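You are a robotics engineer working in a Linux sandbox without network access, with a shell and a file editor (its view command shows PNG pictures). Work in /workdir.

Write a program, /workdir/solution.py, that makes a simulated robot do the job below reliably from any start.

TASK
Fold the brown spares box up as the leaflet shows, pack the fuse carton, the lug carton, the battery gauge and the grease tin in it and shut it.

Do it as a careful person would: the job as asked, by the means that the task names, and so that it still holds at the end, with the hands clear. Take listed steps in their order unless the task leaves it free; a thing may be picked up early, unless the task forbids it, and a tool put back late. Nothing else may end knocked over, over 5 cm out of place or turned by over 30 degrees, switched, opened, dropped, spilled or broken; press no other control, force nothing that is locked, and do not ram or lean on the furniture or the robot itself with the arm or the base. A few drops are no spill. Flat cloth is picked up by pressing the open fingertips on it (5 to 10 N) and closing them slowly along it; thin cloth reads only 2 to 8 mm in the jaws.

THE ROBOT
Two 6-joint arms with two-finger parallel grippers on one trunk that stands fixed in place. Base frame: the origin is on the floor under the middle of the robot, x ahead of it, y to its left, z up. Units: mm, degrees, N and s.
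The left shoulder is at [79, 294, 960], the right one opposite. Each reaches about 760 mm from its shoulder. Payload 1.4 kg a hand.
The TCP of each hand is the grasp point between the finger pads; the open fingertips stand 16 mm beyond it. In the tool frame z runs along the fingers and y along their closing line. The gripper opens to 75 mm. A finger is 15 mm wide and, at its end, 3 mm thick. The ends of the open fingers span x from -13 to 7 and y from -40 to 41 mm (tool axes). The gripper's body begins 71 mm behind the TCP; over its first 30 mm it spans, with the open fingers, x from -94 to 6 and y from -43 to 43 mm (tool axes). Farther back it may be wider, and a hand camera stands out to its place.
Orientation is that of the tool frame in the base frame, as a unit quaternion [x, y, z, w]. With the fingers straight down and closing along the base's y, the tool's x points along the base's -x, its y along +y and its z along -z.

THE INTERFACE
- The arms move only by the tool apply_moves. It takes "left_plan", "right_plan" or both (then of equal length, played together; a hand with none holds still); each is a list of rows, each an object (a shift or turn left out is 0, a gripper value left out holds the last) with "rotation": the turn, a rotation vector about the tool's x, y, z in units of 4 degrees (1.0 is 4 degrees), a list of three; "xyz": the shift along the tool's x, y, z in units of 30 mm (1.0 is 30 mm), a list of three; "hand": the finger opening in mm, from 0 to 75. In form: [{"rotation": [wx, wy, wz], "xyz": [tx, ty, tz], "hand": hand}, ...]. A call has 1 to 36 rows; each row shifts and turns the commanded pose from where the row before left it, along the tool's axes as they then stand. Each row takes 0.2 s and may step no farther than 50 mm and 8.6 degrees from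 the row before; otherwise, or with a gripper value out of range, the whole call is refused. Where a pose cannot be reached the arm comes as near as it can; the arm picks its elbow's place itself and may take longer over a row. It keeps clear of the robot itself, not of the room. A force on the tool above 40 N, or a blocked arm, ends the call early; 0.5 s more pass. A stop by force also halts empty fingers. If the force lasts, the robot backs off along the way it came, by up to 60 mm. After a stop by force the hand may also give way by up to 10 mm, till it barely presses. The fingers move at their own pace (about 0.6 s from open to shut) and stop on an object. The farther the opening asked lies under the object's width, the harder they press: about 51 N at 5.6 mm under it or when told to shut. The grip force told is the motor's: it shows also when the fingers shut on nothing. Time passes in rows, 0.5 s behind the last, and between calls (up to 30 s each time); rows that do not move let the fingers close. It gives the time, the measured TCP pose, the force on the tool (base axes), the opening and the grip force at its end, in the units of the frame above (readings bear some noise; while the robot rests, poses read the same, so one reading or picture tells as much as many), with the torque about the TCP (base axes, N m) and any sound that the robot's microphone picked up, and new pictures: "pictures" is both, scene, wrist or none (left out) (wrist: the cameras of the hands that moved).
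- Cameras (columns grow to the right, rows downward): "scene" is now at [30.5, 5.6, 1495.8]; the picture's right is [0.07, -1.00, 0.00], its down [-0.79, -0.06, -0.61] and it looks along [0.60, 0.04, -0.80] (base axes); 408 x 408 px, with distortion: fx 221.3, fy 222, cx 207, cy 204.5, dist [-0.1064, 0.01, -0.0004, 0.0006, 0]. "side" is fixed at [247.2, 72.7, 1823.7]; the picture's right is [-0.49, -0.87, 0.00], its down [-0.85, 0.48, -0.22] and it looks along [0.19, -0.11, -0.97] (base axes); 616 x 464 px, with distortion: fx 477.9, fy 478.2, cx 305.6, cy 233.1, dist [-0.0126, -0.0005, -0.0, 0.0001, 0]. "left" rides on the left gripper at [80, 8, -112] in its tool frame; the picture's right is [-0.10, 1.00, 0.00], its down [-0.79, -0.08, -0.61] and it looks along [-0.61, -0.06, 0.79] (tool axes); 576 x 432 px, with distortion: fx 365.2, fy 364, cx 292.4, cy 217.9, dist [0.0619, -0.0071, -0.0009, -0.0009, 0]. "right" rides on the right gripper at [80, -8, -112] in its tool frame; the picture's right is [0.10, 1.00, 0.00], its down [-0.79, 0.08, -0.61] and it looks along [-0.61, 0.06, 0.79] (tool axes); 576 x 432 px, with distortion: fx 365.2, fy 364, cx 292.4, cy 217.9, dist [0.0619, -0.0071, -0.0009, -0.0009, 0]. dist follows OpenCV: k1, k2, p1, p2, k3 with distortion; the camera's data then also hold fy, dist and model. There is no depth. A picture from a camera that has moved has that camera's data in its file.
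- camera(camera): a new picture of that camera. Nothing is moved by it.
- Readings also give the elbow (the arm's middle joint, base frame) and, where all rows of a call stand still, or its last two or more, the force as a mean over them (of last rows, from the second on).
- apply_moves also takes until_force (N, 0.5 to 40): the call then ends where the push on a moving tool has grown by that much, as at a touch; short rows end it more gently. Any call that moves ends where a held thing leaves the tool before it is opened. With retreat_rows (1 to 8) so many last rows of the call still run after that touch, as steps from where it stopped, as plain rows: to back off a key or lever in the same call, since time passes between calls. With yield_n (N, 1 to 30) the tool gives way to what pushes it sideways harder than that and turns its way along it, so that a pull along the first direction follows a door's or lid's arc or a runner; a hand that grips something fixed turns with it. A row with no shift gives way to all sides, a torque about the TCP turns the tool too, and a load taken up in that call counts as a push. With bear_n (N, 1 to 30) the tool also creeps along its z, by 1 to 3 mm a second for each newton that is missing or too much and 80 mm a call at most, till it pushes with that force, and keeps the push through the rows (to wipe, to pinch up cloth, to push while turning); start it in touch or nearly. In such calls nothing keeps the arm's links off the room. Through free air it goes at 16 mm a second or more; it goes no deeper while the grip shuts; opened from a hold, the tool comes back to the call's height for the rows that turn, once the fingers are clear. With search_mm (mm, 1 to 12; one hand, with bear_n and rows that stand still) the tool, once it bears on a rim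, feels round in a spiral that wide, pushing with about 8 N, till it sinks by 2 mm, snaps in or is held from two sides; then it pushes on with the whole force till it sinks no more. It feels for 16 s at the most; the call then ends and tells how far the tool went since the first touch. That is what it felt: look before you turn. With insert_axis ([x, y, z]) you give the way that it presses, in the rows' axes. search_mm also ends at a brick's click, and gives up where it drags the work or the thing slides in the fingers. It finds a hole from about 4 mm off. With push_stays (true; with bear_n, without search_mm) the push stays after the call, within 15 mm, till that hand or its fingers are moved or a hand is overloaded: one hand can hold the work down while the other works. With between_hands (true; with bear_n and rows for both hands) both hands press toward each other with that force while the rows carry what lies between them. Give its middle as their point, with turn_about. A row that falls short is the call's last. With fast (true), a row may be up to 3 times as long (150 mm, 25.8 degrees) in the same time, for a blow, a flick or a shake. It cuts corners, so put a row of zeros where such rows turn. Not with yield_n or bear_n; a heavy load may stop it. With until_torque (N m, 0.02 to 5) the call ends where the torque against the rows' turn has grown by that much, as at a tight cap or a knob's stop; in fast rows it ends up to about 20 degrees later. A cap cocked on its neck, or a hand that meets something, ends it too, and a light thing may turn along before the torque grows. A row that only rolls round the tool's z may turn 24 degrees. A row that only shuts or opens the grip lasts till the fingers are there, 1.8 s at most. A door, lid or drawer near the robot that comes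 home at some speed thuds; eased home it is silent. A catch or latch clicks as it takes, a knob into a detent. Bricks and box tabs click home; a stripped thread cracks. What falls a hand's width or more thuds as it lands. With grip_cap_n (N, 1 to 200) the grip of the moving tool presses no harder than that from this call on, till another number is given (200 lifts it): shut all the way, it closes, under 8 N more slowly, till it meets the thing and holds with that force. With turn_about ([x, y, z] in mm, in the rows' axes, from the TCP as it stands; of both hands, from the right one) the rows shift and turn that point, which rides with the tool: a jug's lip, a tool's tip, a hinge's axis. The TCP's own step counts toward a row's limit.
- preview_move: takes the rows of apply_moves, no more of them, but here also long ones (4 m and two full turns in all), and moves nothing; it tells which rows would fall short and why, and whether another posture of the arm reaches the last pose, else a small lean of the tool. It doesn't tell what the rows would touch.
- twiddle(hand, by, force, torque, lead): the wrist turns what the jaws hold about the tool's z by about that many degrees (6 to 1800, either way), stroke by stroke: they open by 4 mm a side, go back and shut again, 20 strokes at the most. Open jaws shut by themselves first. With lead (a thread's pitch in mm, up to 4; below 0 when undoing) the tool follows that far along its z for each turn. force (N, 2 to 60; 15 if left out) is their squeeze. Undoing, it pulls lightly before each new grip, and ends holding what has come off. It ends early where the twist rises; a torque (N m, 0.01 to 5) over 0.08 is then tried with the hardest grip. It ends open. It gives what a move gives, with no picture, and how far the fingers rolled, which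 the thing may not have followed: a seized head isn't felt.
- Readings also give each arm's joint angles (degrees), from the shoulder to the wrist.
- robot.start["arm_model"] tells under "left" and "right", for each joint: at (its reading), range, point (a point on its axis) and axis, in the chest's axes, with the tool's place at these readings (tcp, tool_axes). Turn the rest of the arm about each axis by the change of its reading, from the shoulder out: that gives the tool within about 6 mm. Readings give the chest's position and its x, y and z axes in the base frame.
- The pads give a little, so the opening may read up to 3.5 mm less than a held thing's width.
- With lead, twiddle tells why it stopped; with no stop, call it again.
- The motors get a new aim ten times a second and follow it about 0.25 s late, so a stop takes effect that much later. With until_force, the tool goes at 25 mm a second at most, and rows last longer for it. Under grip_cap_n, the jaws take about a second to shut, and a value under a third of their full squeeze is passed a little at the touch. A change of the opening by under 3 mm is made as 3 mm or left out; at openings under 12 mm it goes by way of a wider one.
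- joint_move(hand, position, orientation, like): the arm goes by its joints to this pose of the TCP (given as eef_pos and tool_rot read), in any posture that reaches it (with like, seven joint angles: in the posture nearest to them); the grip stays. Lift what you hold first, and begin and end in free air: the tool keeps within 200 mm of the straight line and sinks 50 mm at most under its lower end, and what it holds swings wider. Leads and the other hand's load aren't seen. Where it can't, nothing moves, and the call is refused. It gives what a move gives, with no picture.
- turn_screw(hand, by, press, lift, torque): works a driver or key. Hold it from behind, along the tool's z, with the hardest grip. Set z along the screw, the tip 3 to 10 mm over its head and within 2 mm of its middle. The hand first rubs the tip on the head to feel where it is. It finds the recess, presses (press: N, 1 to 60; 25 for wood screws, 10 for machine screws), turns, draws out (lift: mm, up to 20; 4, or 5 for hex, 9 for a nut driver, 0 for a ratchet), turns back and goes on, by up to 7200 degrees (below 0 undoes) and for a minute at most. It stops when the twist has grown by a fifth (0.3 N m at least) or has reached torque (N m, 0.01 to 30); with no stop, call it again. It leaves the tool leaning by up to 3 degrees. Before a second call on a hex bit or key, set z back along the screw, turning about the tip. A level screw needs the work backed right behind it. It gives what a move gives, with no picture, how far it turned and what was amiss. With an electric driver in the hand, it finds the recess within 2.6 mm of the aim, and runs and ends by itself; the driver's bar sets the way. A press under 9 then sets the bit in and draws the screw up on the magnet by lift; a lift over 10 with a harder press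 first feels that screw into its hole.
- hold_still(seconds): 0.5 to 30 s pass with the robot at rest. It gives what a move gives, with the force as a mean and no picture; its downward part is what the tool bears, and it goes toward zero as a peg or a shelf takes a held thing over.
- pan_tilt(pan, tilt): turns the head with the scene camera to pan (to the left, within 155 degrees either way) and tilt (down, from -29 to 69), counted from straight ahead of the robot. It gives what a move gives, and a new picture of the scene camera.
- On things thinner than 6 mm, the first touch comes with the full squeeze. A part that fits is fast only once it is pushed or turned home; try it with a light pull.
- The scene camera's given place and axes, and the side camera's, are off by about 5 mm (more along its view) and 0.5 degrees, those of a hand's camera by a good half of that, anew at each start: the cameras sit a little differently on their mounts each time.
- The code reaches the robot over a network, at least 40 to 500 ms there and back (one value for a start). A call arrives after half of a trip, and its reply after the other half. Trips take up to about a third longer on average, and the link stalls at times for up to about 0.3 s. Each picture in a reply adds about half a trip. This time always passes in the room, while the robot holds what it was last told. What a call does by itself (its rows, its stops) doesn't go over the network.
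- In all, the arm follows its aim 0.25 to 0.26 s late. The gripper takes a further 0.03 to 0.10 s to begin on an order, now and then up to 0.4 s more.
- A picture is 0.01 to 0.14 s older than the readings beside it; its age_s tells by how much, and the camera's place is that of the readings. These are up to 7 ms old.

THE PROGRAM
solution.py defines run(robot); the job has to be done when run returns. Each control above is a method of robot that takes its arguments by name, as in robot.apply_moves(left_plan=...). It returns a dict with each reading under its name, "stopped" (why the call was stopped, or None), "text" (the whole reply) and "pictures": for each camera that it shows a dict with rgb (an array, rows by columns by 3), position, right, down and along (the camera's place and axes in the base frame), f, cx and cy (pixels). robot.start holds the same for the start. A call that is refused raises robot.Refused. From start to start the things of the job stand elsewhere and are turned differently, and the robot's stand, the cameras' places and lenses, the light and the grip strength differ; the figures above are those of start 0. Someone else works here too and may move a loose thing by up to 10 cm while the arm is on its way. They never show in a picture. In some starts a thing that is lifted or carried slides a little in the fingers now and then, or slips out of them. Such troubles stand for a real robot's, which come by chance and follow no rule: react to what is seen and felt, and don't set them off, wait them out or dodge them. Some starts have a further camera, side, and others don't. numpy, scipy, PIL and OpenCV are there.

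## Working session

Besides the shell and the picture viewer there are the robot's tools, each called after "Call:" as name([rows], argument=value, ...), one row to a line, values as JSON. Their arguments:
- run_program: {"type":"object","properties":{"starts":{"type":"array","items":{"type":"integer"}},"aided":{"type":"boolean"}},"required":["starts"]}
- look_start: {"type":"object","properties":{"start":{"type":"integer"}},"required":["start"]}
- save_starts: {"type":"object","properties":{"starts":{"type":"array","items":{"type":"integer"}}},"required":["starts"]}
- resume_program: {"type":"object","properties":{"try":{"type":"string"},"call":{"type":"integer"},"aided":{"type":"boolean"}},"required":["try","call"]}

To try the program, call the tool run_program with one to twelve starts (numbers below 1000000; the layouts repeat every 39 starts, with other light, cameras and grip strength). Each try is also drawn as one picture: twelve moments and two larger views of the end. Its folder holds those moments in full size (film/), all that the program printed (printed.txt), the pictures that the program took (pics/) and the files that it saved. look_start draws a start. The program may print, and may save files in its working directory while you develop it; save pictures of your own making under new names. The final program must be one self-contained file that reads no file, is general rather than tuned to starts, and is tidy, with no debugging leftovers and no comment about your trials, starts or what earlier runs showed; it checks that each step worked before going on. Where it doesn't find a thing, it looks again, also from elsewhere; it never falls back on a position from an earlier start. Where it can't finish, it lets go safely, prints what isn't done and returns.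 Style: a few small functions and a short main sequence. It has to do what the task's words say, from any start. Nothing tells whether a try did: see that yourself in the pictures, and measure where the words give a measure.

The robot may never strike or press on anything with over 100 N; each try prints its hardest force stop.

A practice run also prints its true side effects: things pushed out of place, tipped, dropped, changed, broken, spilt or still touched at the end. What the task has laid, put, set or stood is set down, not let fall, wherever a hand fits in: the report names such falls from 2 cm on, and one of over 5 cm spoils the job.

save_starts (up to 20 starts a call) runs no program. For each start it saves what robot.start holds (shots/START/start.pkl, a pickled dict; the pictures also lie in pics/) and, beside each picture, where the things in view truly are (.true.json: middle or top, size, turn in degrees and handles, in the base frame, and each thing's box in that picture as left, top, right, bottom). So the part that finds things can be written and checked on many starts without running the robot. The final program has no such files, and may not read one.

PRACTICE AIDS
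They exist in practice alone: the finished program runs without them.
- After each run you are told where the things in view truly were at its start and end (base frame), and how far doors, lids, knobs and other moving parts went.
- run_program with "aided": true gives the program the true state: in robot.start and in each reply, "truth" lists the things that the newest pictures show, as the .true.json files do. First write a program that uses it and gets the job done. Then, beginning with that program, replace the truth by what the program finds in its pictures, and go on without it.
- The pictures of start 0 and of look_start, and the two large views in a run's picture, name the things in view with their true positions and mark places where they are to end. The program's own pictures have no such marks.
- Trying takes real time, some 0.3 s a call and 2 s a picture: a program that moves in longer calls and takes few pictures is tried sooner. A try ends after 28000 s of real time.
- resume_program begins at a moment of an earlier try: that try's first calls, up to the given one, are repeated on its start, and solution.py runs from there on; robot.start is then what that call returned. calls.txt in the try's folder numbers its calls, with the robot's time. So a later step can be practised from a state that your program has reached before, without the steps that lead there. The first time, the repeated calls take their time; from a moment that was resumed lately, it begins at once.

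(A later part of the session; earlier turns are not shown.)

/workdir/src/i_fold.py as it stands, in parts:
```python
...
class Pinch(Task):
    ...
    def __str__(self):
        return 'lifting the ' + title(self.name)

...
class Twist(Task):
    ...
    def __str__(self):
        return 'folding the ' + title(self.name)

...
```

Call:
run_program(starts=[0,1,3,5,6,9,12,16], aided=true)

```text
start 0: the program ran to its end; ended at 937 s after 398 calls; force stops 2, the hardest at 40 N; side effects: none; picture: runs/068_start0/film.png
truly, at the start (base frame, mm): brown spares box middle [416.0, 65.0, 741.0], turned -169.0 degrees; fuse carton middle [366.0, 419.0, 749.0], turned 59.0 degrees; brown spares box inside top [416.0, 64.0, 743.0], turned -169.0 degrees; lug carton middle [524.0, 359.0, 750.0], turned -31.0 degrees; battery gauge middle [457.0, -380.0, 750.0], turned 108.0 degrees; grease tin middle [522.0, -293.0, 749.0], turned 139.0 degrees; brown spares box inner wall middle [385.0, 217.0, 741.0], turned to 0.0 degrees (shut 90.0, open 0.0); brown spares box wall top middle [390.0, 191.0, 741.0], turned to -0.0 degrees (shut 90.0, open 0.0); brown spares box front wall middle [396.0, 164.0, 741.0], turned to -0.0 degrees (shut 90.0, open 0.0); brown spares box right front ear middle [277.0, 142.0, 741.0], turned to -0.0 degrees (shut 90.0, open 0.0); brown spares box right side middle [297.0, 42.0, 741.0], turned to 0.0 degrees (shut 90.0, open 0.0); brown spares box left front ear middle [514.0, 189.0, 741.0], turned to -0.0 degrees (shut 90.0, open 0.0); brown spares box left side middle [534.0, 89.0, 741.0], turned to 0.0 degrees (shut 90.0, open 0.0); brown spares box back wall middle [435.0, -33.0, 741.0], turned to -0.0 degrees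 (shut 90.0, open 0.0); brown spares box right back ear middle [317.0, -57.0, 741.0], turned to 0.0 degrees (shut 90.0, open 0.0); brown spares box left back ear middle [553.0, -9.0, 741.0], turned to 0.0 degrees (shut 90.0, open 0.0)
truly, at the end (base frame, mm): brown spares box middle [480.0, 8.0, 742.0], turned 32.0 degrees; fuse carton middle [366.0, 419.0, 749.0], turned 59.0 degrees; brown spares box inside top [479.0, 10.0, 743.0], turned 32.0 degrees; lug carton middle [524.0, 359.0, 750.0], turned -31.0 degrees; battery gauge middle [457.0, -380.0, 750.0], turned 108.0 degrees; grease tin middle [522.0, -293.0, 749.0], turned 139.0 degrees; brown spares box lid flap middle [328.0, 252.0, 742.0], turned to 0.3 degrees (shut 90.0, open 0.0); brown spares box right lid wing middle [468.0, 236.0, 742.0], turned to 0.3 degrees (shut 90.0, open 0.0); brown spares box lid middle [376.0, 175.0, 742.0], turned to -0.0 degrees (shut 90.0, open 0.0); brown spares box left front ear middle [438.0, -135.0, 765.0], turned to -29.2 degrees (shut 90.0, open 0.0); brown spares box left lid wing middle [281.0, 119.0, 742.0], turned to 0.4 degrees (shut 90.0, open 0.0); brown spares box right back ear middle [518.0, 148.0, 765.0], turned to -19.1 degrees (shut 90.0, open 0.0); brown spares box back wall middle [427.0, 94.0, 742.0], turned to -0.1 degrees (shut 90.0, open 0.0); brown spares box left back ear middle [380.0, 35.0, 767.0], turned to 84.6 degrees (shut 90.0, open 0.0); brown spares box left side middle [397.0, -43.0, 766.0], turned to 87.2 degrees (shut 90.0, open 0.0)
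truly, parts that move: brown spares box inner wall turns from 90 (shut) to 0 (open) degrees: 0 at the start, -1.3 to 14.3 on the way, -0.2 at the end; brown spares box wall top turns from 90 (shut) to 0 (open) degrees: -0 at the start, -0 to 48.7 on the way, 20.5 at the end; brown spares box front wall turns from 90 (shut) to 0 (open) degrees: -0 at the start, -0.3 to 0.8 on the way, 0.5 at the end; brown spares box right front ear turns from 90 (shut) to 0 (open) degrees: -0 at the start, -56.9 to 1.9 on the way, -9.6 at the end; brown spares box right side turns from 90 (shut) to 0 (open) degrees: 0 at the start, 0 to 155.7 on the way, 88.5 at the end; brown spares box left front ear turns from 90 (shut) to 0 (open) degrees: -0 at the start, -54.5 to 0.3 on the way, -29.2 at the end; brown spares box left side turns from 90 (shut) to 0 (open) degrees: 0 at the start, 0 to 154.9 on the way, 87.2 at the end; brown spares box back wall turns from 90 (shut) to 0 (open) degrees: -0 at the start, -2 to 1.5 on the way, -0.1 at the end

start 1: the program ran to its end; ended at 856 s after 358 calls; force stops 0; side effects: none; picture: runs/068_start1/film.png
truly, at the start (base frame, mm): brown spares box middle [319.0, 90.0, 741.0], turned 176.0 degrees; fuse carton middle [310.0, 347.0, 749.0], turned -131.0 degrees; brown spares box inside top [319.0, 88.0, 743.0], turned 176.0 degrees; lug carton middle [359.0, 444.0, 750.0], turned -39.0 degrees; battery gauge middle [385.0, -407.0, 750.0], turned -174.0 degrees; grease tin middle [508.0, -290.0, 749.0], turned -113.0 degrees; brown spares box lid middle [305.0, -106.0, 741.0], turned to 0.0 degrees (shut 90.0, open 0.0); brown spares box lid flap middle [298.0, -196.0, 741.0], turned to 0.0 degrees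 (shut 90.0, open 0.0); brown spares box left lid wing middle [414.0, -117.0, 741.0], turned to 0.0 degrees (shut 90.0, open 0.0); brown spares box back wall middle [311.0, -10.0, 741.0], turned to -0.0 degrees (shut 90.0, open 0.0); brown spares box right lid wing middle [194.0, -101.0, 741.0], turned to 0.0 degrees (shut 90.0, open 0.0); brown spares box front wall middle [326.0, 191.0, 741.0], turned to -0.0 degrees (shut 90.0, open 0.0); brown spares box wall top middle [328.0, 218.0, 741.0], turned to -0.0 degrees (shut 90.0, open 0.0); brown spares box right front ear middle [206.0, 201.0, 741.0], turned to -0.0 degrees (shut 90.0, open 0.0); brown spares box inner wall middle [330.0, 245.0, 741.0], turned to 0.0 degrees (shut 90.0, open 0.0); brown spares box left back ear middle [432.0, -18.0, 741.0], turned to 0.0 degrees (shut 90.0, open 0.0)
truly, at the end (base frame, mm): brown spares box middle [371.0, -56.0, 742.0], turned 134.0 degrees; fuse carton middle [310.0, 347.0, 749.0], turned -131.0 degrees; brown spares box inside top [370.0, -57.0, 743.0], turned 134.0 degrees; lug carton middle [359.0, 444.0, 750.0], turned -39.0 degrees; battery gauge middle [385.0, -407.0, 750.0], turned -174.0 degrees; grease tin middle [508.0, -290.0, 749.0], turned -113.0 degrees; brown spares box left lid wing middle [302.0, -273.0, 742.0], turned to 0.6 degrees (shut 90.0, open 0.0); brown spares box left back ear middle [377.0, -202.0, 766.0], turned to -31.0 degrees (shut 90.0, open 0.0); brown spares box lid flap middle [163.0, -254.0, 742.0], turned to 0.9 degrees (shut 90.0, open 0.0); brown spares box lid middle [229.0, -191.0, 742.0], turned to 0.6 degrees (shut 90.0, open 0.0); brown spares box left side middle [437.0, -126.0, 766.0], turned to 89.7 degrees (shut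 90.0, open 0.0); brown spares box back wall middle [298.0, -125.0, 742.0], turned to -0.9 degrees (shut 90.0, open 0.0); brown spares box right front ear middle [369.0, 93.0, 763.0], turned to -15.3 degrees (shut 90.0, open 0.0)
truly, parts that move: brown spares box lid turns from 90 (shut) to 0 (open) degrees: 0 at the start, -0.1 to 1.9 on the way, 0.6 at the end; brown spares box lid flap turns from 90 (shut) to 0 (open) degrees: 0 at the start, 0 to 0.9 on the way, 0.9 at the end; brown spares box left lid wing turns from 90 (shut) to 0 (open) degrees: 0 at the start, 0 to 0.6 on the way, 0.6 at the end; brown spares box back wall turns from 90 (shut) to 0 (open) degrees: -0 at the start, -2.4 to 3.5 on the way, -0.9 at the end; brown spares box right lid wing turns from 90 (shut) to 0 (open) degrees: 0 at the start, 0 to 0.4 on the way, 0.4 at the end; brown spares box front wall turns from 90 (shut) to 0 (open) degrees: -0 at the start, -0.4 to 0.9 on the way, 0.5 at the end; brown spares box wall top turns from 90 (shut) to 0 (open) degrees: -0 at the start, -0 to 43.8 on the way, 18.2 at the end; brown spares box right front ear turns from 90 (shut) to 0 (open) degrees: -0 at the start, -59.1 to 1.7 on the way, -15.3 at the end

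start 3: the program ran to its end; ended at 831 s after 335 calls; force stops 0; side effects: none; picture: runs/068_start3/film.png
truly, at the start (base frame, mm): brown spares box middle [395.0, 60.0, 741.0], turned 11.0 degrees; fuse carton middle [478.0, 471.0, 749.0], turned -136.0 degrees; brown spares box inside top [394.0, 62.0, 743.0], turned 11.0 degrees; lug carton middle [299.0, 533.0, 750.0], turned -26.0 degrees; battery gauge middle [371.0, -257.0, 750.0], turned 48.0 degrees; grease tin middle [263.0, -168.0, 749.0], turned -119.0 degrees; brown spares box left front ear middle [297.0, -64.0, 741.0], turned to -0.0 degrees (shut 90.0, open 0.0); brown spares box left side middle [276.0, 37.0, 741.0], turned to 0.0 degrees (shut 90.0, open 0.0); brown spares box lid middle [356.0, 253.0, 741.0], turned to 0.0 degrees (shut 90.0, open 0.0); brown spares box left lid wing middle [247.0, 234.0, 741.0], turned to 0.0 degrees (shut 90.0, open 0.0); brown spares box lid flap middle [338.0, 342.0, 741.0], turned to 0.0 degrees (shut 90.0, open 0.0); brown spares box back wall middle [375.0, 159.0, 741.0], turned to -0.0 degrees (shut 90.0, open 0.0); brown spares box left back ear middle [257.0, 135.0, 741.0], turned to 0.0 degrees (shut 90.0, open 0.0); brown spares box front wall middle [415.0, -38.0, 741.0], turned to -0.0 degrees (shut 90.0, open 0.0); brown spares box wall top middle [420.0, -65.0, 741.0], turned to -0.0 degrees (shut 90.0, open 0.0); brown spares box right lid wing middle [464.0, 278.0, 741.0], turned to 0.0 degrees (shut 90.0, open 0.0)
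truly, at the end (base frame, mm): brown spares box middle [509.0, -18.0, 742.0], turned 57.0 degrees; fuse carton middle [478.0, 471.0, 749.0], turned -136.0 degrees; brown spares box inside top [508.0, -17.0, 743.0], turned 57.0 degrees; lug carton middle [299.0, 533.0, 750.0], turned -26.0 degrees; battery gauge middle [371.0, -257.0, 750.0], turned 48.0 degrees; grease tin middle [263.0, -168.0, 749.0], turned -119.0 degrees; brown spares box right lid wing middle [404.0, 184.0, 742.0], turned to 0.4 degrees (shut 90.0, open 0.0); brown spares box lid flap middle [269.0, 140.0, 742.0], turned to 0.2 degrees (shut 90.0, open 0.0); brown spares box left front ear middle [528.0, -166.0, 765.0], turned to -34.6 degrees (shut 90.0, open 0.0); brown spares box right back ear middle [490.0, 128.0, 765.0], turned to -31.7 degrees (shut 90.0, open 0.0); brown spares box left side middle [456.0, -99.0, 766.0], turned to 89.9 degrees (shut 90.0, open 0.0); leaflet middle [674.0, 265.0, 873.0], turned -88.0 degrees; brown spares box lid middle [345.0, 90.0, 742.0], turned to 0.0 degrees (shut 90.0, open 0.0); brown spares box left back ear middle [368.0, -59.0, 766.0], turned to -34.6 degrees (shut 90.0, open 0.0)
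truly, parts that move: brown spares box left front ear turns from 90 (shut) to 0 (open) degrees: -0 at the start, -62.1 to 2 on the way, -34.6 at the end; brown spares box left side turns from 90 (shut) to 0 (open) degrees: 0 at the start, 0 to 155.6 on the way, 89.9 at the end; brown spares box lid turns from 90 (shut) to 0 (open) degrees: 0 at the start, -0.1 to 2.7 on the way, 0 at the end; brown spares box left lid wing turns from 90 (shut) to 0 (open) degrees: 0 at the start, 0 to 0.4 on the way, 0.4 at the end; brown spares box lid flap turns from 90 (shut) to 0 (open) degrees: 0 at the start, 0 to 0.2 on the way, 0.2 at the end; brown spares box back wall turns from 90 (shut) to 0 (open) degrees: -0 at the start, -3.5 to 1.5 on the way, -0.1 at the end; brown spares box left back ear turns from 90 (shut) to 0 (open) degrees: 0 at the start, -62.1 to 0.1 on the way, -34.6 at the end; brown spares box front wall turns from 90 (shut) to 0 (open) degrees: -0 at the start, -0.2 to 0.8 on the way, 0.2 at the end

start 5: the program ran to its end; ended at 811 s after 347 calls; force stops 2, the hardest at 40 N; side effects: none; picture: runs/068_start5/film.png
truly, at the start (base frame, mm): brown spares box middle [367.0, -42.0, 741.0], turned 169.0 degrees; fuse carton middle [310.0, 313.0, 749.0], turned -57.0 degrees; brown spares box inside top [367.0, -43.0, 743.0], turned 169.0 degrees; lug carton middle [483.0, 388.0, 750.0], turned -91.0 degrees; battery gauge middle [499.0, -364.0, 750.0], turned -20.0 degrees; grease tin middle [405.0, -412.0, 749.0], turned -101.0 degrees; brown spares box lid middle [330.0, -234.0, 741.0], turned to -0.0 degrees (shut 90.0, open 0.0); brown spares box right front ear middle [268.0, 82.0, 741.0], turned to -0.0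 degrees (shut 90.0, open 0.0); brown spares box back wall middle [348.0, -140.0, 741.0], turned to -0.0 degrees (shut 90.0, open 0.0); brown spares box wall top middle [391.0, 84.0, 741.0], turned to -0.0 degrees (shut 90.0, open 0.0); brown spares box inner wall middle [396.0, 111.0, 741.0], turned to -0.0 degrees (shut 90.0, open 0.0); brown spares box front wall middle [386.0, 57.0, 741.0], turned to -0.0 degrees (shut 90.0, open 0.0); brown spares box left lid wing middle [437.0, -258.0, 741.0], turned to 0.0 degrees (shut 90.0, open 0.0); brown spares box right lid wing middle [221.0, -216.0, 741.0], turned to 0.0 degrees (shut 90.0, open 0.0); brown spares box lid flap middle [312.0, -324.0, 741.0], turned to 0.0 degrees (shut 90.0, open 0.0); brown spares box left back ear middle [466.0, -163.0, 741.0], turned to 0.0 degrees (shut 90.0, open 0.0)
truly, at the end (base frame, mm): brown spares box middle [341.0, 0.0, 742.0], turned 129.0 degrees; fuse carton middle [310.0, 313.0, 749.0], turned -57.0 degrees; brown spares box inside top [339.0, -1.0, 743.0], turned 129.0 degrees; lug carton middle [483.0, 388.0, 750.0], turned -91.0 degrees; battery gauge middle [499.0, -364.0, 750.0], turned -20.0 degrees; grease tin middle [405.0, -412.0, 749.0], turned -101.0 degrees; brown spares box left lid wing middle [255.0, -211.0, 742.0], turned to -0.0 degrees (shut 90.0, open 0.0); brown spares box right front ear middle [353.0, 146.0, 765.0], turned to -14.2 degrees (shut 90.0, open 0.0); brown spares box left back ear middle [327.0, -103.0, 767.0], turned to 84.9 degrees (shut 90.0, open 0.0); brown spares box right side middle [279.0, 76.0, 766.0], turned to 85.8 degrees (shut 90.0, open 0.0); brown spares box lid flap middle [118.0, -181.0, 742.0], turned to 0.5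 degrees (shut 90.0, open 0.0); brown spares box left side middle [402.0, -76.0, 766.0], turned to 85.9 degrees (shut 90.0, open 0.0); brown spares box lid middle [188.0, -124.0, 742.0], turned to 0.0 degrees (shut 90.0, open 0.0); brown spares box inner wall middle [459.0, 96.0, 753.0], turned to 2.1 degrees (shut 90.0, open 0.0); brown spares box wall top middle [440.0, 81.0, 743.0], turned to 19.4 degrees (shut 90.0, open 0.0); brown spares box back wall middle [262.0, -64.0, 742.0], turned to -0.0 degrees (shut 90.0, open 0.0)
truly, parts that move: brown spares box lid turns from 90 (shut) to 0 (open) degrees: -0 at the start, -0.1 to 0.9 on the way, 0 at the end; brown spares box right front ear turns from 90 (shut) to 0 (open) degrees: -0 at the start, -57.8 to 1.8 on the way, -14.2 at the end; brown spares box back wall turns from 90 (shut) to 0 (open) degrees: -0 at the start, -1.2 to 1.8 on the way, -0 at the end; brown spares box wall top turns from 90 (shut) to 0 (open) degrees: -0 at the start, -0 to 45.9 on the way, 19.4 at the end; brown spares box inner wall turns from 90 (shut) to 0 (open) degrees: -0 at the start, -1.2 to 16.5 on the way, 2.1 at the end; brown spares box front wall turns from 90 (shut) to 0 (open) degrees: -0 at the start, -0.3 to 0.9 on the way, 0.4 at the end; brown spares box left lid wing turns from 90 (shut) to 0 (open) degrees: 0 at the start, -0.1 to 0.7 on the way, -0 at the end; brown spares box right lid wing turns from 90 (shut) to 0 (open) degrees: 0 at the start, 0 to 0.2 on the way, 0.2 at the end

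start 6: the program ran to its end; ended at 2198 s after 891 calls; force stops 0; side effects: none; picture: runs/068_start6/film.png
truly, at the start (base frame, mm): brown spares box middle [370.0, 4.0, 741.0], turned -14.0 degrees; fuse carton middle [219.0, 288.0, 749.0], turned 50.0 degrees; brown spares box inside top [370.0, 6.0, 743.0], turned -14.0 degrees; lug carton middle [345.0, 387.0, 750.0], turned 42.0 degrees; battery gauge middle [235.0, -315.0, 750.0], turned 54.0 degrees; grease tin middle [404.0, -262.0, 749.0], turned 175.0 degrees; brown spares box left back ear middle [277.0, 131.0, 741.0], turned to 0.0 degrees (shut 90.0, open 0.0); brown spares box back wall middle [394.0, 102.0, 741.0], turned to -0.0 degrees (shut 90.0, open 0.0); brown spares box left side middle [253.0, 33.0, 741.0], turned to 0.0 degrees (shut 90.0, open 0.0); brown spares box left lid wing middle [311.0, 224.0, 741.0], turned to 0.0 degrees (shut 90.0, open 0.0); brown spares box lid middle [418.0, 195.0, 741.0], turned to 0.0 degrees (shut 90.0, open 0.0); brown spares box left front ear middle [228.0, -66.0, 741.0], turned to -0.0 degrees (shut 90.0, open 0.0); brown spares box wall top middle [339.0, -120.0, 741.0], turned to -0.0 degrees (shut 90.0, open 0.0); brown spares box front wall middle [345.0, -94.0, 741.0], turned to -0.0 degrees (shut 90.0, open 0.0); brown spares box inner wall middle [332.0, -146.0, 741.0], turned to 0.0 degrees (shut 90.0, open 0.0); brown spares box lid flap middle [440.0, 283.0, 741.0], turned to 0.0 degrees (shut 90.0, open 0.0)
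truly, at the end (base frame, mm): brown spares box middle [398.0, 99.0, 741.0], turned 22.0 degrees; fuse carton middle [365.0, 64.0, 752.0], turned 112.0 degrees; brown spares box inside top [398.0, 100.0, 743.0], turned 22.0 degrees; lug carton middle [445.0, 92.0, 753.0], turned -68.0 degrees; battery gauge middle [345.0, 130.0, 753.0], turned -152.0 degrees; grease tin middle [422.0, 153.0, 752.0], turned -67.0 degrees; brown spares box lid flap middle [349.0, 221.0, 927.0], turned to 46.6 degrees (shut 90.0, open 0.0); brown spares box lid middle [350.0, 218.0, 841.0], turned to 40.0 degrees (shut 90.0, open 0.0); brown spares box right lid wing middle [441.0, 237.0, 848.0], turned to 90.7 degrees (shut 90.0, open 0.0); brown spares box left lid wing middle [272.0, 168.0, 848.0], turned to 91.8 degrees (shut 90.0, open 0.0); brown spares box back wall middle [362.0, 187.0, 756.0], turned to 38.4 degrees (shut 90.0, open 0.0); brown spares box right back ear middle [435.0, 192.0, 765.0], turned to 92.0 degrees (shut 90.0, open 0.0); brown spares box left back ear middle [307.0, 140.0, 765.0], turned to 91.2 degrees (shut 90.0, open 0.0); brown spares box right side middle [488.0, 135.0, 766.0], turned to 90.2 degrees (shut 90.0, open 0.0); brown spares box left side middle [309.0, 63.0, 766.0], turned to 91.5 degrees (shut 90.0, open 0.0); brown spares box wall top middle [426.0, 31.0, 790.0], turned to 81.6 degrees (shut 90.0, open 0.0)
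truly, parts that move: brown spares box left back ear turns from 90 (shut) to 0 (open) degrees: 0 at the start, -59.6 to 154 on the way, 91.2 at the end; brown spares box back wall turns from 90 (shut) to 0 (open) degrees: -0 at the start, -6.3 to 90.5 on the way, 38.4 at the end; brown spares box left side turns from 90 (shut) to 0 (open) degrees: 0 at the start, 0 to 154.9 on the way, 91.5 at the end; brown spares box left lid wing turns from 90 (shut) to 0 (open) degrees: 0 at the start, 0 to 158.4 on the way, 91.8 at the end; brown spares box lid turns from 90 (shut) to 0 (open) degrees: 0 at the start, -1.2 to 88.6 on the way, 40 at the end; brown spares box left front ear turns from 90 (shut) to 0 (open) degrees: -0 at the start, -59.7 to 155.1 on the way, 89.6 at the end; brown spares box wall top turns from 90 (shut) to 0 (open) degrees: -0 at the start, -0 to 98.3 on the way, 81.6 at the end; brown spares box front wall turns from 90 (shut) to 0 (open) degrees: -0 at the start, -5.4 to 90.6 on the way, 89.5 at the end

start 9: the program ran to its end; ended at 912 s after 413 calls; force stops 0; side effects: none; picture: runs/068_start9/film.png
truly, at the start (base frame, mm): brown spares box middle [408.0, 29.0, 741.0], turned -13.0 degrees; fuse carton middle [533.0, 390.0, 749.0], turned -64.0 degrees; brown spares box inside top [409.0, 31.0, 743.0], turned -13.0 degrees; lug carton middle [343.0, 433.0, 750.0], turned -126.0 degrees; battery gauge middle [345.0, -242.0, 750.0], turned 178.0 degrees; grease tin middle [457.0, -271.0, 749.0], turned -176.0 degrees; brown spares box left lid wing middle [344.0, 247.0, 741.0], turned to 0.0 degrees (shut 90.0, open 0.0); brown spares box wall top middle [380.0, -96.0, 741.0], turned to -0.0 degrees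 (shut 90.0, open 0.0); brown spares box inner wall middle [375.0, -122.0, 741.0], turned to 0.0 degrees (shut 90.0, open 0.0); brown spares box front wall middle [386.0, -69.0, 741.0], turned to -0.0 degrees (shut 90.0, open 0.0); brown spares box left front ear middle [268.0, -45.0, 741.0], turned to -0.0 degrees (shut 90.0, open 0.0); brown spares box left back ear middle [312.0, 153.0, 741.0], turned to 0.0 degrees (shut 90.0, open 0.0); brown spares box lid middle [451.0, 221.0, 741.0], turned to 0.0 degrees (shut 90.0, open 0.0); brown spares box left side middle [290.0, 55.0, 741.0], turned to 0.0 degrees (shut 90.0, open 0.0); brown spares box back wall middle [430.0, 127.0, 741.0], turned to -0.0 degrees (shut 90.0, open 0.0); brown spares box lid flap middle [471.0, 309.0, 741.0], turned to 0.0 degrees (shut 90.0, open 0.0)
truly, at the end (base frame, mm): brown spares box middle [335.0, 183.0, 741.0], turned -88.0 degrees; fuse carton middle [533.0, 390.0, 749.0], turned -64.0 degrees; brown spares box inside top [337.0, 183.0, 743.0], turned -88.0 degrees; lug carton middle [343.0, 433.0, 750.0], turned -126.0 degrees; battery gauge middle [386.0, -481.0, 750.0], turned -179.0 degrees; grease tin middle [457.0, -271.0, 749.0], turned -176.0 degrees; brown spares box left side middle [331.0, 300.0, 754.0], turned to 31.3 degrees (shut 90.0, open 0.0); brown spares box left back ear middle [432.0, 303.0, 754.0], turned to 0.5 degrees (shut 90.0, open 0.0); brown spares box left front ear middle [229.0, 297.0, 754.0], turned to -0.1 degrees (shut 90.0, open 0.0); brown spares box left lid wing middle [531.0, 299.0, 742.0], turned to 0.1 degrees (shut 90.0, open 0.0); brown spares box back wall middle [436.0, 186.0, 742.0], turned to 0.1 degrees (shut 90.0, open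 0.0); brown spares box front wall middle [234.0, 180.0, 742.0], turned to 0.0 degrees (shut 90.0, open 0.0); brown spares box wall top middle [207.0, 179.0, 742.0], turned to 13.4 degrees (shut 90.0, open 0.0); brown spares box inner wall middle [182.0, 179.0, 752.0], turned to 8.7 degrees (shut 90.0, open 0.0); brown spares box right side middle [338.0, 86.0, 766.0], turned to 87.8 degrees (shut 90.0, open 0.0); brown spares box lid middle [531.0, 189.0, 742.0], turned to -0.1 degrees (shut 90.0, open 0.0)
truly, parts that move: brown spares box left lid wing turns from 90 (shut) to 0 (open) degrees: 0 at the start, 0 to 0.1 on the way, 0.1 at the end; brown spares box wall top turns from 90 (shut) to 0 (open) degrees: -0 at the start, -0 to 38.3 on the way, 13.4 at the end; brown spares box inner wall turns from 90 (shut) to 0 (open) degrees: 0 at the start, -1.4 to 26.2 on the way, 8.7 at the end; brown spares box front wall turns from 90 (shut) to 0 (open) degrees: -0 at the start, -1.2 to 0.6 on the way, 0 at the end; brown spares box left front ear turns from 90 (shut) to 0 (open) degrees: -0 at the start, -0.1 to -0 on the way, -0.1 at the end; brown spares box left back ear turns from 90 (shut) to 0 (open) degrees: 0 at the start, 0 to 0.5 on the way, 0.5 at the end; brown spares box lid turns from 90 (shut) to 0 (open) degrees: 0 at the start, -0.2 to 0.2 on the way, -0.1 at the end; brown spares box left side turns from 90 (shut) to 0 (open) degrees: 0 at the start, 0 to 65.7 on the way, 31.3 at the end

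start 12: the program ran to its end; ended at 937 s after 383 calls; force stops 1, the hardest at 40 N; side effects: none; picture: runs/068_start12/film.png
truly, at the start (base frame, mm): brown spares box middle [452.0, -10.0, 741.0], turned 160.0 degrees; fuse carton middle [320.0, 346.0, 749.0], turned -150.0 degrees; brown spares box inside top [451.0, -12.0, 743.0], turned 160.0 degrees; lug carton middle [531.0, 390.0, 750.0], turned 166.0 degrees; battery gauge middle [582.0, -325.0, 750.0], turned -118.0 degrees; grease tin middle [401.0, -422.0, 749.0], turned 86.0 degrees; brown spares box right front ear middle [373.0, 126.0, 741.0], turned to -0.0 degrees (shut 90.0, open 0.0); brown spares box right side middle [338.0, 30.0, 741.0], turned to 0.0 degrees (shut 90.0, open 0.0); brown spares box front wall middle [486.0, 85.0, 741.0], turned to -0.0 degrees (shut 90.0, open 0.0); brown spares box wall top middle [495.0, 110.0, 741.0], turned to -0.0 degrees (shut 90.0, open 0.0); brown spares box inner wall middle [504.0, 136.0, 741.0], turned to 0.0 degrees (shut 90.0, open 0.0); brown spares box right back ear middle [305.0, -64.0, 741.0], turned to 0.0 degrees (shut 90.0, open 0.0); brown spares box lid flap middle [355.0, -281.0, 741.0], turned to 0.0 degrees (shut 90.0, open 0.0); brown spares box back wall middle [418.0, -105.0, 741.0], turned to -0.0 degrees (shut 90.0, open 0.0); brown spares box right lid wing middle [281.0, -161.0, 741.0], turned to 0.0 degrees (shut 90.0, open 0.0); brown spares box left front ear middle [600.0, 46.0, 741.0], turned to -0.0 degrees (shut 90.0, open 0.0)
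truly, at the end (base frame, mm): brown spares box middle [332.0, -46.0, 742.0], turned -22.0 degrees; fuse carton middle [320.0, 346.0, 749.0], turned -150.0 degrees; brown spares box inside top [332.0, -45.0, 743.0], turned -22.0 degrees; lug carton middle [531.0, 390.0, 750.0], turned 166.0 degrees; battery gauge middle [582.0, -325.0, 750.0], turned -118.0 degrees; grease tin middle [482.0, -482.0, 749.0], turned -1.0 degrees; brown spares box right front ear middle [399.0, -179.0, 765.0], turned to -30.9 degrees (shut 90.0, open 0.0); brown spares box inner wall middle [275.0, -189.0, 752.0], turned to 0.0 degrees (shut 90.0, open 0.0); brown spares box lid flap middle [438.0, 221.0, 742.0], turned to 0.8 degrees (shut 90.0, open 0.0); brown spares box left lid wing middle [303.0, 179.0, 742.0], turned to 0.6 degrees (shut 90.0, open 0.0); brown spares box wall top middle [285.0, -165.0, 743.0], turned to 18.4 degrees (shut 90.0, open 0.0); brown spares box front wall middle [295.0, -140.0, 742.0], turned to 0.4 degrees (shut 90.0, open 0.0); brown spares box lid middle [404.0, 136.0, 742.0], turned to -0.0 degrees (shut 90.0, open 0.0); brown spares box right side middle [422.0, -82.0, 766.0], turned to 89.9 degrees (shut 90.0, open 0.0); brown spares box left front ear middle [191.0, -96.0, 765.0], turned to -31.6 degrees (shut 90.0, open 0.0); brown spares box left back ear middle [294.0, 50.0, 767.0], turned to 85.4 degrees (shut 90.0, open 0.0)
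truly, parts that move: brown spares box right front ear turns from 90 (shut) to 0 (open) degrees: -0 at the start, -56.1 to 2 on the way, -30.9 at the end; brown spares box right side turns from 90 (shut) to 0 (open) degrees: 0 at the start, 0 to 155.4 on the way, 89.9 at the end; brown spares box front wall turns from 90 (shut) to 0 (open) degrees: -0 at the start, -0.5 to 0.6 on the way, 0.4 at the end; brown spares box wall top turns from 90 (shut) to 0 (open) degrees: -0 at the start, -0 to 44.9 on the way, 18.4 at the end; brown spares box inner wall turns from 90 (shut) to 0 (open) degrees: 0 at the start, -1 to 12.9 on the way, 0 at the end; brown spares box right back ear turns from 90 (shut) to 0 (open) degrees: 0 at the start, -56.5 to 0.2 on the way, -31.2 at the end; brown spares box lid flap turns from 90 (shut) to 0 (open) degrees: 0 at the start, 0 to 0.9 on the way, 0.8 at the end; brown spares box back wall turns from 90 (shut) to 0 (open) degrees: -0 at the start, -1 to 3.1 on the way, -0.1 at the end

start 16: the program ran to its end; ended at 1184 s after 477 calls; force stops 3, the hardest at 40 N; side effects: none; picture: runs/068_start16/film.png
truly, at the start (base frame, mm): brown spares box middle [501.0, 18.0, 741.0], turned -5.0 degrees; fuse carton middle [321.0, 224.0, 749.0], turned -119.0 degrees; brown spares box inside top [501.0, 20.0, 743.0], turned -5.0 degrees; lug carton middle [390.0, 381.0, 750.0], turned 123.0 degrees; battery gauge middle [484.0, -320.0, 750.0], turned -131.0 degrees; grease tin middle [372.0, -406.0, 749.0], turned -21.0 degrees; brown spares box left back ear middle [389.0, 128.0, 741.0], turned to 0.0 degrees (shut 90.0, open 0.0); brown spares box left front ear middle [372.0, -74.0, 741.0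], turned to -0.0 degrees (shut 90.0, open 0.0); brown spares box left side middle [381.0, 28.0, 741.0], turned to 0.0 degrees (shut 90.0, open 0.0); brown spares box left lid wing middle [407.0, 226.0, 741.0], turned to 0.0 degrees (shut 90.0, open 0.0); brown spares box inner wall middle [488.0, -136.0, 741.0], turned to 0.0 degrees (shut 90.0, open 0.0); brown spares box wall top middle [490.0, -109.0, 741.0], turned to -0.0 degrees (shut 90.0, open 0.0); brown spares box front wall middle [493.0, -82.0, 741.0], turned to -0.0 degrees (shut 90.0, open 0.0); brown spares box back wall middle [509.0, 119.0, 741.0], turned to -0.0 degrees (shut 90.0, open 0.0); brown spares box lid middle [517.0, 214.0, 741.0], turned to 0.0 degrees (shut 90.0, open 0.0); brown spares box lid flap middle [524.0, 305.0, 741.0], turned to 0.0 degrees (shut 90.0, open 0.0)
truly, at the end (base frame, mm): brown spares box middle [392.0, -49.0, 743.0], turned 10.0 degrees; fuse carton middle [348.0, 577.0, 749.0], turned 1.0 degrees; brown spares box inside top [391.0, -47.0, 744.0], turned 10.0 degrees; lug carton middle [390.0, 381.0, 750.0], turned 123.0 degrees; battery gauge middle [484.0, -320.0, 750.0], turned -131.0 degrees; grease tin middle [372.0, -406.0, 749.0], turned -21.0 degrees; brown spares box lid flap middle [343.0, 234.0, 742.0], turned to 0.3 degrees (shut 90.0, open 0.0); brown spares box left front ear middle [311.0, -166.0, 769.0], turned to -7.2 degrees (shut 90.0, open 0.0); brown spares box inner wall middle [418.0, -201.0, 751.0], turned to 1.5 degrees (shut 90.0, open 0.0); brown spares box wall top middle [413.0, -175.0, 742.0], turned to 19.6 degrees (shut 90.0, open 0.0); brown spares box front wall middle [409.0, -148.0, 743.0], turned to -4.5 degrees (shut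 90.0, open 0.0); brown spares box lid middle [358.0, 144.0, 741.0], turned to 0.1 degrees (shut 90.0, open 0.0); brown spares box right lid wing middle [466.0, 166.0, 742.0], turned to 0.7 degrees (shut 90.0, open 0.0); brown spares box left lid wing middle [249.0, 128.0, 742.0], turned to 0.5 degrees (shut 90.0, open 0.0); brown spares box right front ear middle [507.0, -133.0, 769.0], turned to -5.1 degrees (shut 90.0, open 0.0); brown spares box left side middle [297.0, -65.0, 767.0], turned to 91.5 degrees (shut 90.0, open 0.0)
truly, parts that move: brown spares box left back ear turns from 90 (shut) to 0 (open) degrees: 0 at the start, -70.4 to 154.3 on the way, 84.7 at the end; brown spares box left front ear turns from 90 (shut) to 0 (open) degrees: -0 at the start, -57.9 to 143.1 on the way, -7.2 at the end; brown spares box left side turns from 90 (shut) to 0 (open) degrees: 0 at the start, 0 to 156 on the way, 91.5 at the end; brown spares box left lid wing turns from 90 (shut) to 0 (open) degrees: 0 at the start, 0 to 0.5 on the way, 0.5 at the end; brown spares box inner wall turns from 90 (shut) to 0 (open) degrees: 0 at the start, -1.2 to 15.8 on the way, 1.5 at the end; brown spares box wall top turns from 90 (shut) to 0 (open) degrees: -0 at the start, -0 to 47.1 on the way, 19.6 at the end; brown spares box front wall turns from 90 (shut) to 0 (open) degrees: -0 at the start, -22.4 to 0.5 on the way, -4.5 at the end; brown spares box back wall turns from 90 (shut) to 0 (open) degrees: -0 at the start, -0.9 to 5.3 on the way, 1 at the end
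```

```bash
cd /workdir; for s in 0 1 3 5; do echo "== $s"; dev/p 150 068_start$s | grep -v '^ *File\|^ *\^\|^ *[a-z_]*(.*)$\|Traceback' | sed 's/DO //; s/lifting the/P/; s/folding the/F/' ; done
```

```text
== 0
 [416,65,-169]table 278.0 [687. 9.9 740. ] 0.84
left 12 0.71 off [ 0.4 -1.6 -0.2 -3.2 -1.8 4.7] mount [-2.6 -0.5 2.4 -0.1 -0.3 -0.2] [-9.6 0.4 -0.8] res [2. 0.9 1.7 0.5 0.7 0.3]
right 12 0.73 off [-1.1 -0.6 -0.6 0.7 2.5 0.4] mount [ 1.7 -0.5 1.3 0.1 -0.5 -0. ] [ 5.1 -0.5 -1.1] res [1.7 1.1 1.2 0.5 0.5 0.1]
 []
65 t156 P top l [-24 1] L0,0 [415,69,-169 wt=4]
79 t180 P top l [-24 1] L0,0 [416,73,-169]
93 t203 P top l [0 1] L0,0 [wt=14]
107 t227 P top l [-24 1] L0,0 [417,67,-169 wt=22]
121 t250 TOW l [426. 23. 743.] [-77. 40. 0.] L0,1 [356,97,-169]
131 t272 P left side l [0 1] L-1,0 []
145 t298 P left side l [-24 1] L-1,0 [353,96,-169 ls=18]
159 t324 P left side l [0 1] L-1,0 !!168 stopped in row 2 (left hand): 40 N again: a move was cut short: stopped in row 2 (left hand): th
174 t349 P left side l [24 1] L-1,0 [350,94,-169 ls=61]
188 t376 F left side l [-118 0 0 -1] L-1,0 [347,93,-168 lfe=-30 ls=89]
203 t430 SLIDE l -1 [360. -78. -48.] L-1,0 [360,-80,-48 lbe=-30]
215 t463 P right side r [ 0 -1] L0,-2 [rs=16]
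229 t487 P right side r [24 -1] L0,1 [rs=33]
243 t512 P right side r [-24 -1] L-1,-2 [rs=66]
257 t537 F right side r [118 0 -15 1] L0,-2 [rfe=-31 rbe=-32 rs=90]
272 t590 F left back ear l [-122 112 90 -1] [ 60. -100. 3.] L0,1 L0,1 []
294 t660 F left back ear l [-122 112 90 -1] [ 60. -100. 3.] L0,1 L0,1? again: the fingers missed the left back ear [lbe=85 ls=87]
313 t694 SLIDE r 1 [360. -68. -3.] L0,-2 [357,-62,-3]
325 t725 F right front ear r [ 123 -108 75 1] [-60. 170. 3.] L0,-1 L2,0 ~ [331,-53,-14 rfe=-8 rs=72]
348 t797 F right side r [118 -30 0 1] L0,0 [rfe=-29 rbe=-17 rs=89]
363 t851 F right front ear r [ 123 -108 75 1] [-60. 170. 3.] L0,1 L1,0 !!374 stopped in row 28 (left hand): 40 N again: a move was cut sh
385 t900 SLIDE l 1 [480. 5. 31.] L0,0? [480,8,32 rbe=-19]
 try: trial(Counted(robot))
 ~~~~~^^^^^^^^^^^^^^^^
 ~~~~^^^^^^^^^
 ~~~~~~~^^^^^^^^^^^^^^^^
 ~~~~^^^^^^^^^^^^^
 assert count[0]<22 and (move.func is not perform or len(move.args[1].tried)<(8 if isinstance(move.args[1],Pinch) else 2))
AssertionError
== 1
 [319,90,176]table 198.0 [579.1 -29.8 740. ] 0.82
left 12 0.55 off [ 0.3 -1.2 -0.4 -4.5 0.4 -2.4] mount [ 0.3 0.3 4.2 -0.3 -0.3 0. ] [-18.4 -1.3 0.3] res [2.9 0.9 1. 0.3 0.4 0.2]
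right 12 0.50 off [-0.6 -0.9 -0.2 -0.2 1.5 0.3] mount [ 1.7 1.3 -3.3 -0.3 -0.2 -0. ] [ 3.5 -0.8 -1.6] res [1.8 1.1 1.2 0.5 0.5 0.2]
 []
65 t156 P left side l [0 1] L-1,-1 [ls=16]
79 t182 P left side l [-24 1] L-1,1 [ls=33]
93 t208 P left side l [24 1] L-1,-1 [ls=57]
107 t234 P top l [0 1] L0,0 [wt=7]
121 t258 P top l [24 1] L0,0 [wt=10]
135 t282 P top l [0 1] L0,0 [319,85,175 iw=4 wt=14]
149 t306 P top l [-24 1] L0,0 [iw=7 wt=19]
163 t329 SLIDE r -1 [380. 7. 160.] L0,1 [381,8,159]
175 t356 P right side r [-24 1] L0,-1 [378,10,159 ls=63]
189 t386 P right side r [0 1] L-1,0 []
203 t415 P right side r [-24 1] L-1,0 []
217 t445 P right side r [0 1] L-1,0 [374,12,159 rs=16]
231 t474 P right side r [0 1] L-4,0 [rs=31]
245 t504 P right side r [-24 1] L0,0? again: the box is not where it was [rs=66]
254 t520 F right side r [118 -30 30 -1] L0,0? [rfe=-29]
270 t577 F right side r [118 -30 30 -1] L0,0? [373,7,158 rfe=-33 rbe=-29 rs=90]
286 t635 F left side r [-118 0 -15 1] L0,1 [lbe=-31]
301 t691 F left side r [-118 30 -15 1] L0,0? again: the box is not where it was [lfe=-31 ls=90]
310 t704 F right front ear l [ 123 -108 75 -1] [-60. 170. 3.] L0,0 L-2,0 ~ [369,-21,147 rfe=-12 rbe=-33]
335 t783 F right front ear l [ 122 -112 90 -1] [-60. 170. 3.] L0,-1 L0,0 ~ [371,-56,134 rfe=-15 rbe=-31 rs=80]
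 try: trial(Counted(robot))
 ~~~~~^^^^^^^^^^^^^^^^
 ~~~~^^^^^^^^^
 ~~~~~~~^^^^^^^^^^^^^^^^
 ~~~~^^^^^^^^^^^^^
 assert count[0]<22 and (move.func is not perform or len(move.args[1].tried)<(8 if isinstance(move.args[1],Pinch) else 2))
AssertionError
== 3
 [395,60,11]table 202.0 [556. 240. 740.] 0.83
left 12 0.49 off [-0.9 -1. -0.3 -1.1 2.3 3.1] mount [ 0.8 1.5 -1.2 -0.3 0. -0.1] [ 1.2 -4.8 -0.4] res [2.3 1.8 1.6 0.4 0.4 0.2]
right 12 0.77 off [-0.6 -0.9 -0.5 -2.2 -0.4 -1.2] mount [-0.3 0.5 -2.6 0. -0. -0.3] [-9. 3.5 0.9] res [1.7 0.7 2.1 0.2 0.9 0.3]
 []
66 t171 P left side l [24 -1] L0,-1 []
80 t199 P left side l [24 -1] L0,-2 [ls=16]
94 t228 P left side l [ 0 -1] L3,-1 [389,58,11 ls=31]
108 t256 P left side l [24 -1] L10,-1 [ls=55]
122 t287 SLIDE l -1 [364. 107. 11.] L5,-1 [364,107,11 ls=69]
134 t314 P right side l [0 1] L1,0 [359,106,10 rs=16]
148 t340 P right side l [-24 1] L1,0 [rs=33]
162 t367 P right side l [24 1] L1,0 [355,107,9 rs=58]
176 t393 F right side l [118 0 0 -1] L0,0 [360,105,10 rbe=-32 rs=92]
191 t448 P top l [ 0 -1] L0,-1 [rfe=-32 rs=89]
205 t478 P top l [24 -1] L0,-1 [wt=4]
219 t507 P top l [ 0 -1] L0,-1 [360,114,10 wt=6]
233 t536 P top l [24 -1] L0,-1 [360,121,11 wt=14]
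247 t564 P top l [ 0 -1] L1,-1 [359,128,11 wt=20]
261 t593 SLIDE r -1 [484. -42. 41.] L1,1 [480,-48,41 wt=26]
273 t625 F left side l [-118 30 -30 1] L-2,0 [481,-45,41 lfe=-30 lbe=-30 ls=90]
288 t682 F left front ear r [-123 -116 -105 1] [ 60. 170. 3.] L-1,-1 L-2,1 ~ [510,-18,56 lfe=-7 lbe=-20 ls=75]
311 t759 F left side l [-118 30 -30 1] L-2,-1 [lfe=-35 lbe=-35 ls=90]
326 t818 F left front ear r [-123 -116 -105 1] [ 60. 170. 3.] L0,0? again: the box is not where it was []
 try: trial(Counted(robot))
 ~~~~~^^^^^^^^^^^^^^^^
 ~~~~^^^^^^^^^
 ~~~~~~~^^^^^^^^^^^^^^^^
 ~~~~^^^^^^^^^^^^^
 assert count[0]<22 and (move.func is not perform or len(move.args[1].tried)<(8 if isinstance(move.args[1],Pinch) else 2))
AssertionError
== 5
 [367,-42,169]table 230.0 [692.2 -99.7 740. ] 0.90
left 12 0.49 off [-0.1 -0.9 -0.7 -1.2 1.8 2.3] mount [ 6.3 -0.3 -0.9 0.2 -0. -0.2] [-4. -5.1 0. ] res [0.8 1. 1.3 0.3 0.4 0.3]
right 12 0.64 off [-0.1 -1.1 0.2 -0.8 -0.8 -0.8] mount [ 1.3 -0.2 -0.6 -0.3 -0.5 0. ] [1.4 2.3 0.2] res [2. 2. 1.1 0.7 0.6 0.2]
 []
65 t154 P left side r [24 -1] L-1,1 []
79 t180 P left side r [24 -1] L0,1 [ls=18]
93 t206 P left side r [24 -1] L4,1 [364,-41,170 ls=34]
107 t233 P left side r [24 -1] L0,0? [ls=67]
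122 t259 F left side r [-118 -30 -15 1] L-1,2 [357,-39,170 lbe=-31]
137 t314 F left side r [-118 30 0 1] L0,0? again: the box is not where it was [lfe=-30 ls=89]
146 t328 P top l [-24 1] L1,1 [wt=5]
160 t353 P top l [-24 1] L0,0 [wt=12]
174 t378 P top l [-24 1] L1,0 [iw=2 wt=20]
188 t403 SLIDE r -1 [492. -93. 5.] L-1,2 [495,-100,5]
201 t443 SLIDE r -1 [352. -93. -10.] L0,0 [354,-93,-10]
213 t469 P right side r [ 0 -1] L1,-3 [rs=18]
227 t494 P right side r [24 -1] L1,0 [rs=31]
241 t519 P right side r [-24 -1] L1,-2 [rs=62]
255 t547 F right side r [118 0 0 1] L1,-3 [357,-93,-11 rfe=-32 rs=91]
270 t600 F right front ear r [ 123 -108 75 1] [-60. 170. 3.] L0,0 L1,0 !!281 stopped in row 17 (left hand): 40 N again: a move was cut sh
291 t645 F left back ear l [-122 112 90 -1] [ 60. -100. 3.] L0,0 L0,0 [lbe=85]
313 t720 SLIDE l -1 [ 392. 50. -180.] L1,-1 [377,45,-178]
325 t763 F right front ear l [ 124 -104 60 -1] [-60. 240. 3.] L0,2 L-3,2 !!336 stopped in row 36 (right hand): 40 N again: a move was cut
 try: trial(Counted(robot))
 ~~~~~^^^^^^^^^^^^^^^^
 ~~~~^^^^^^^^^
 ~~~~~~~^^^^^^^^^^^^^^^^
 ~~~~^^^^^^^^^^^^^
 assert count[0]<22 and (move.func is not perform or len(move.args[1].tried)<(8 if isinstance(move.args[1],Pinch) else 2))
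AssertionError
```

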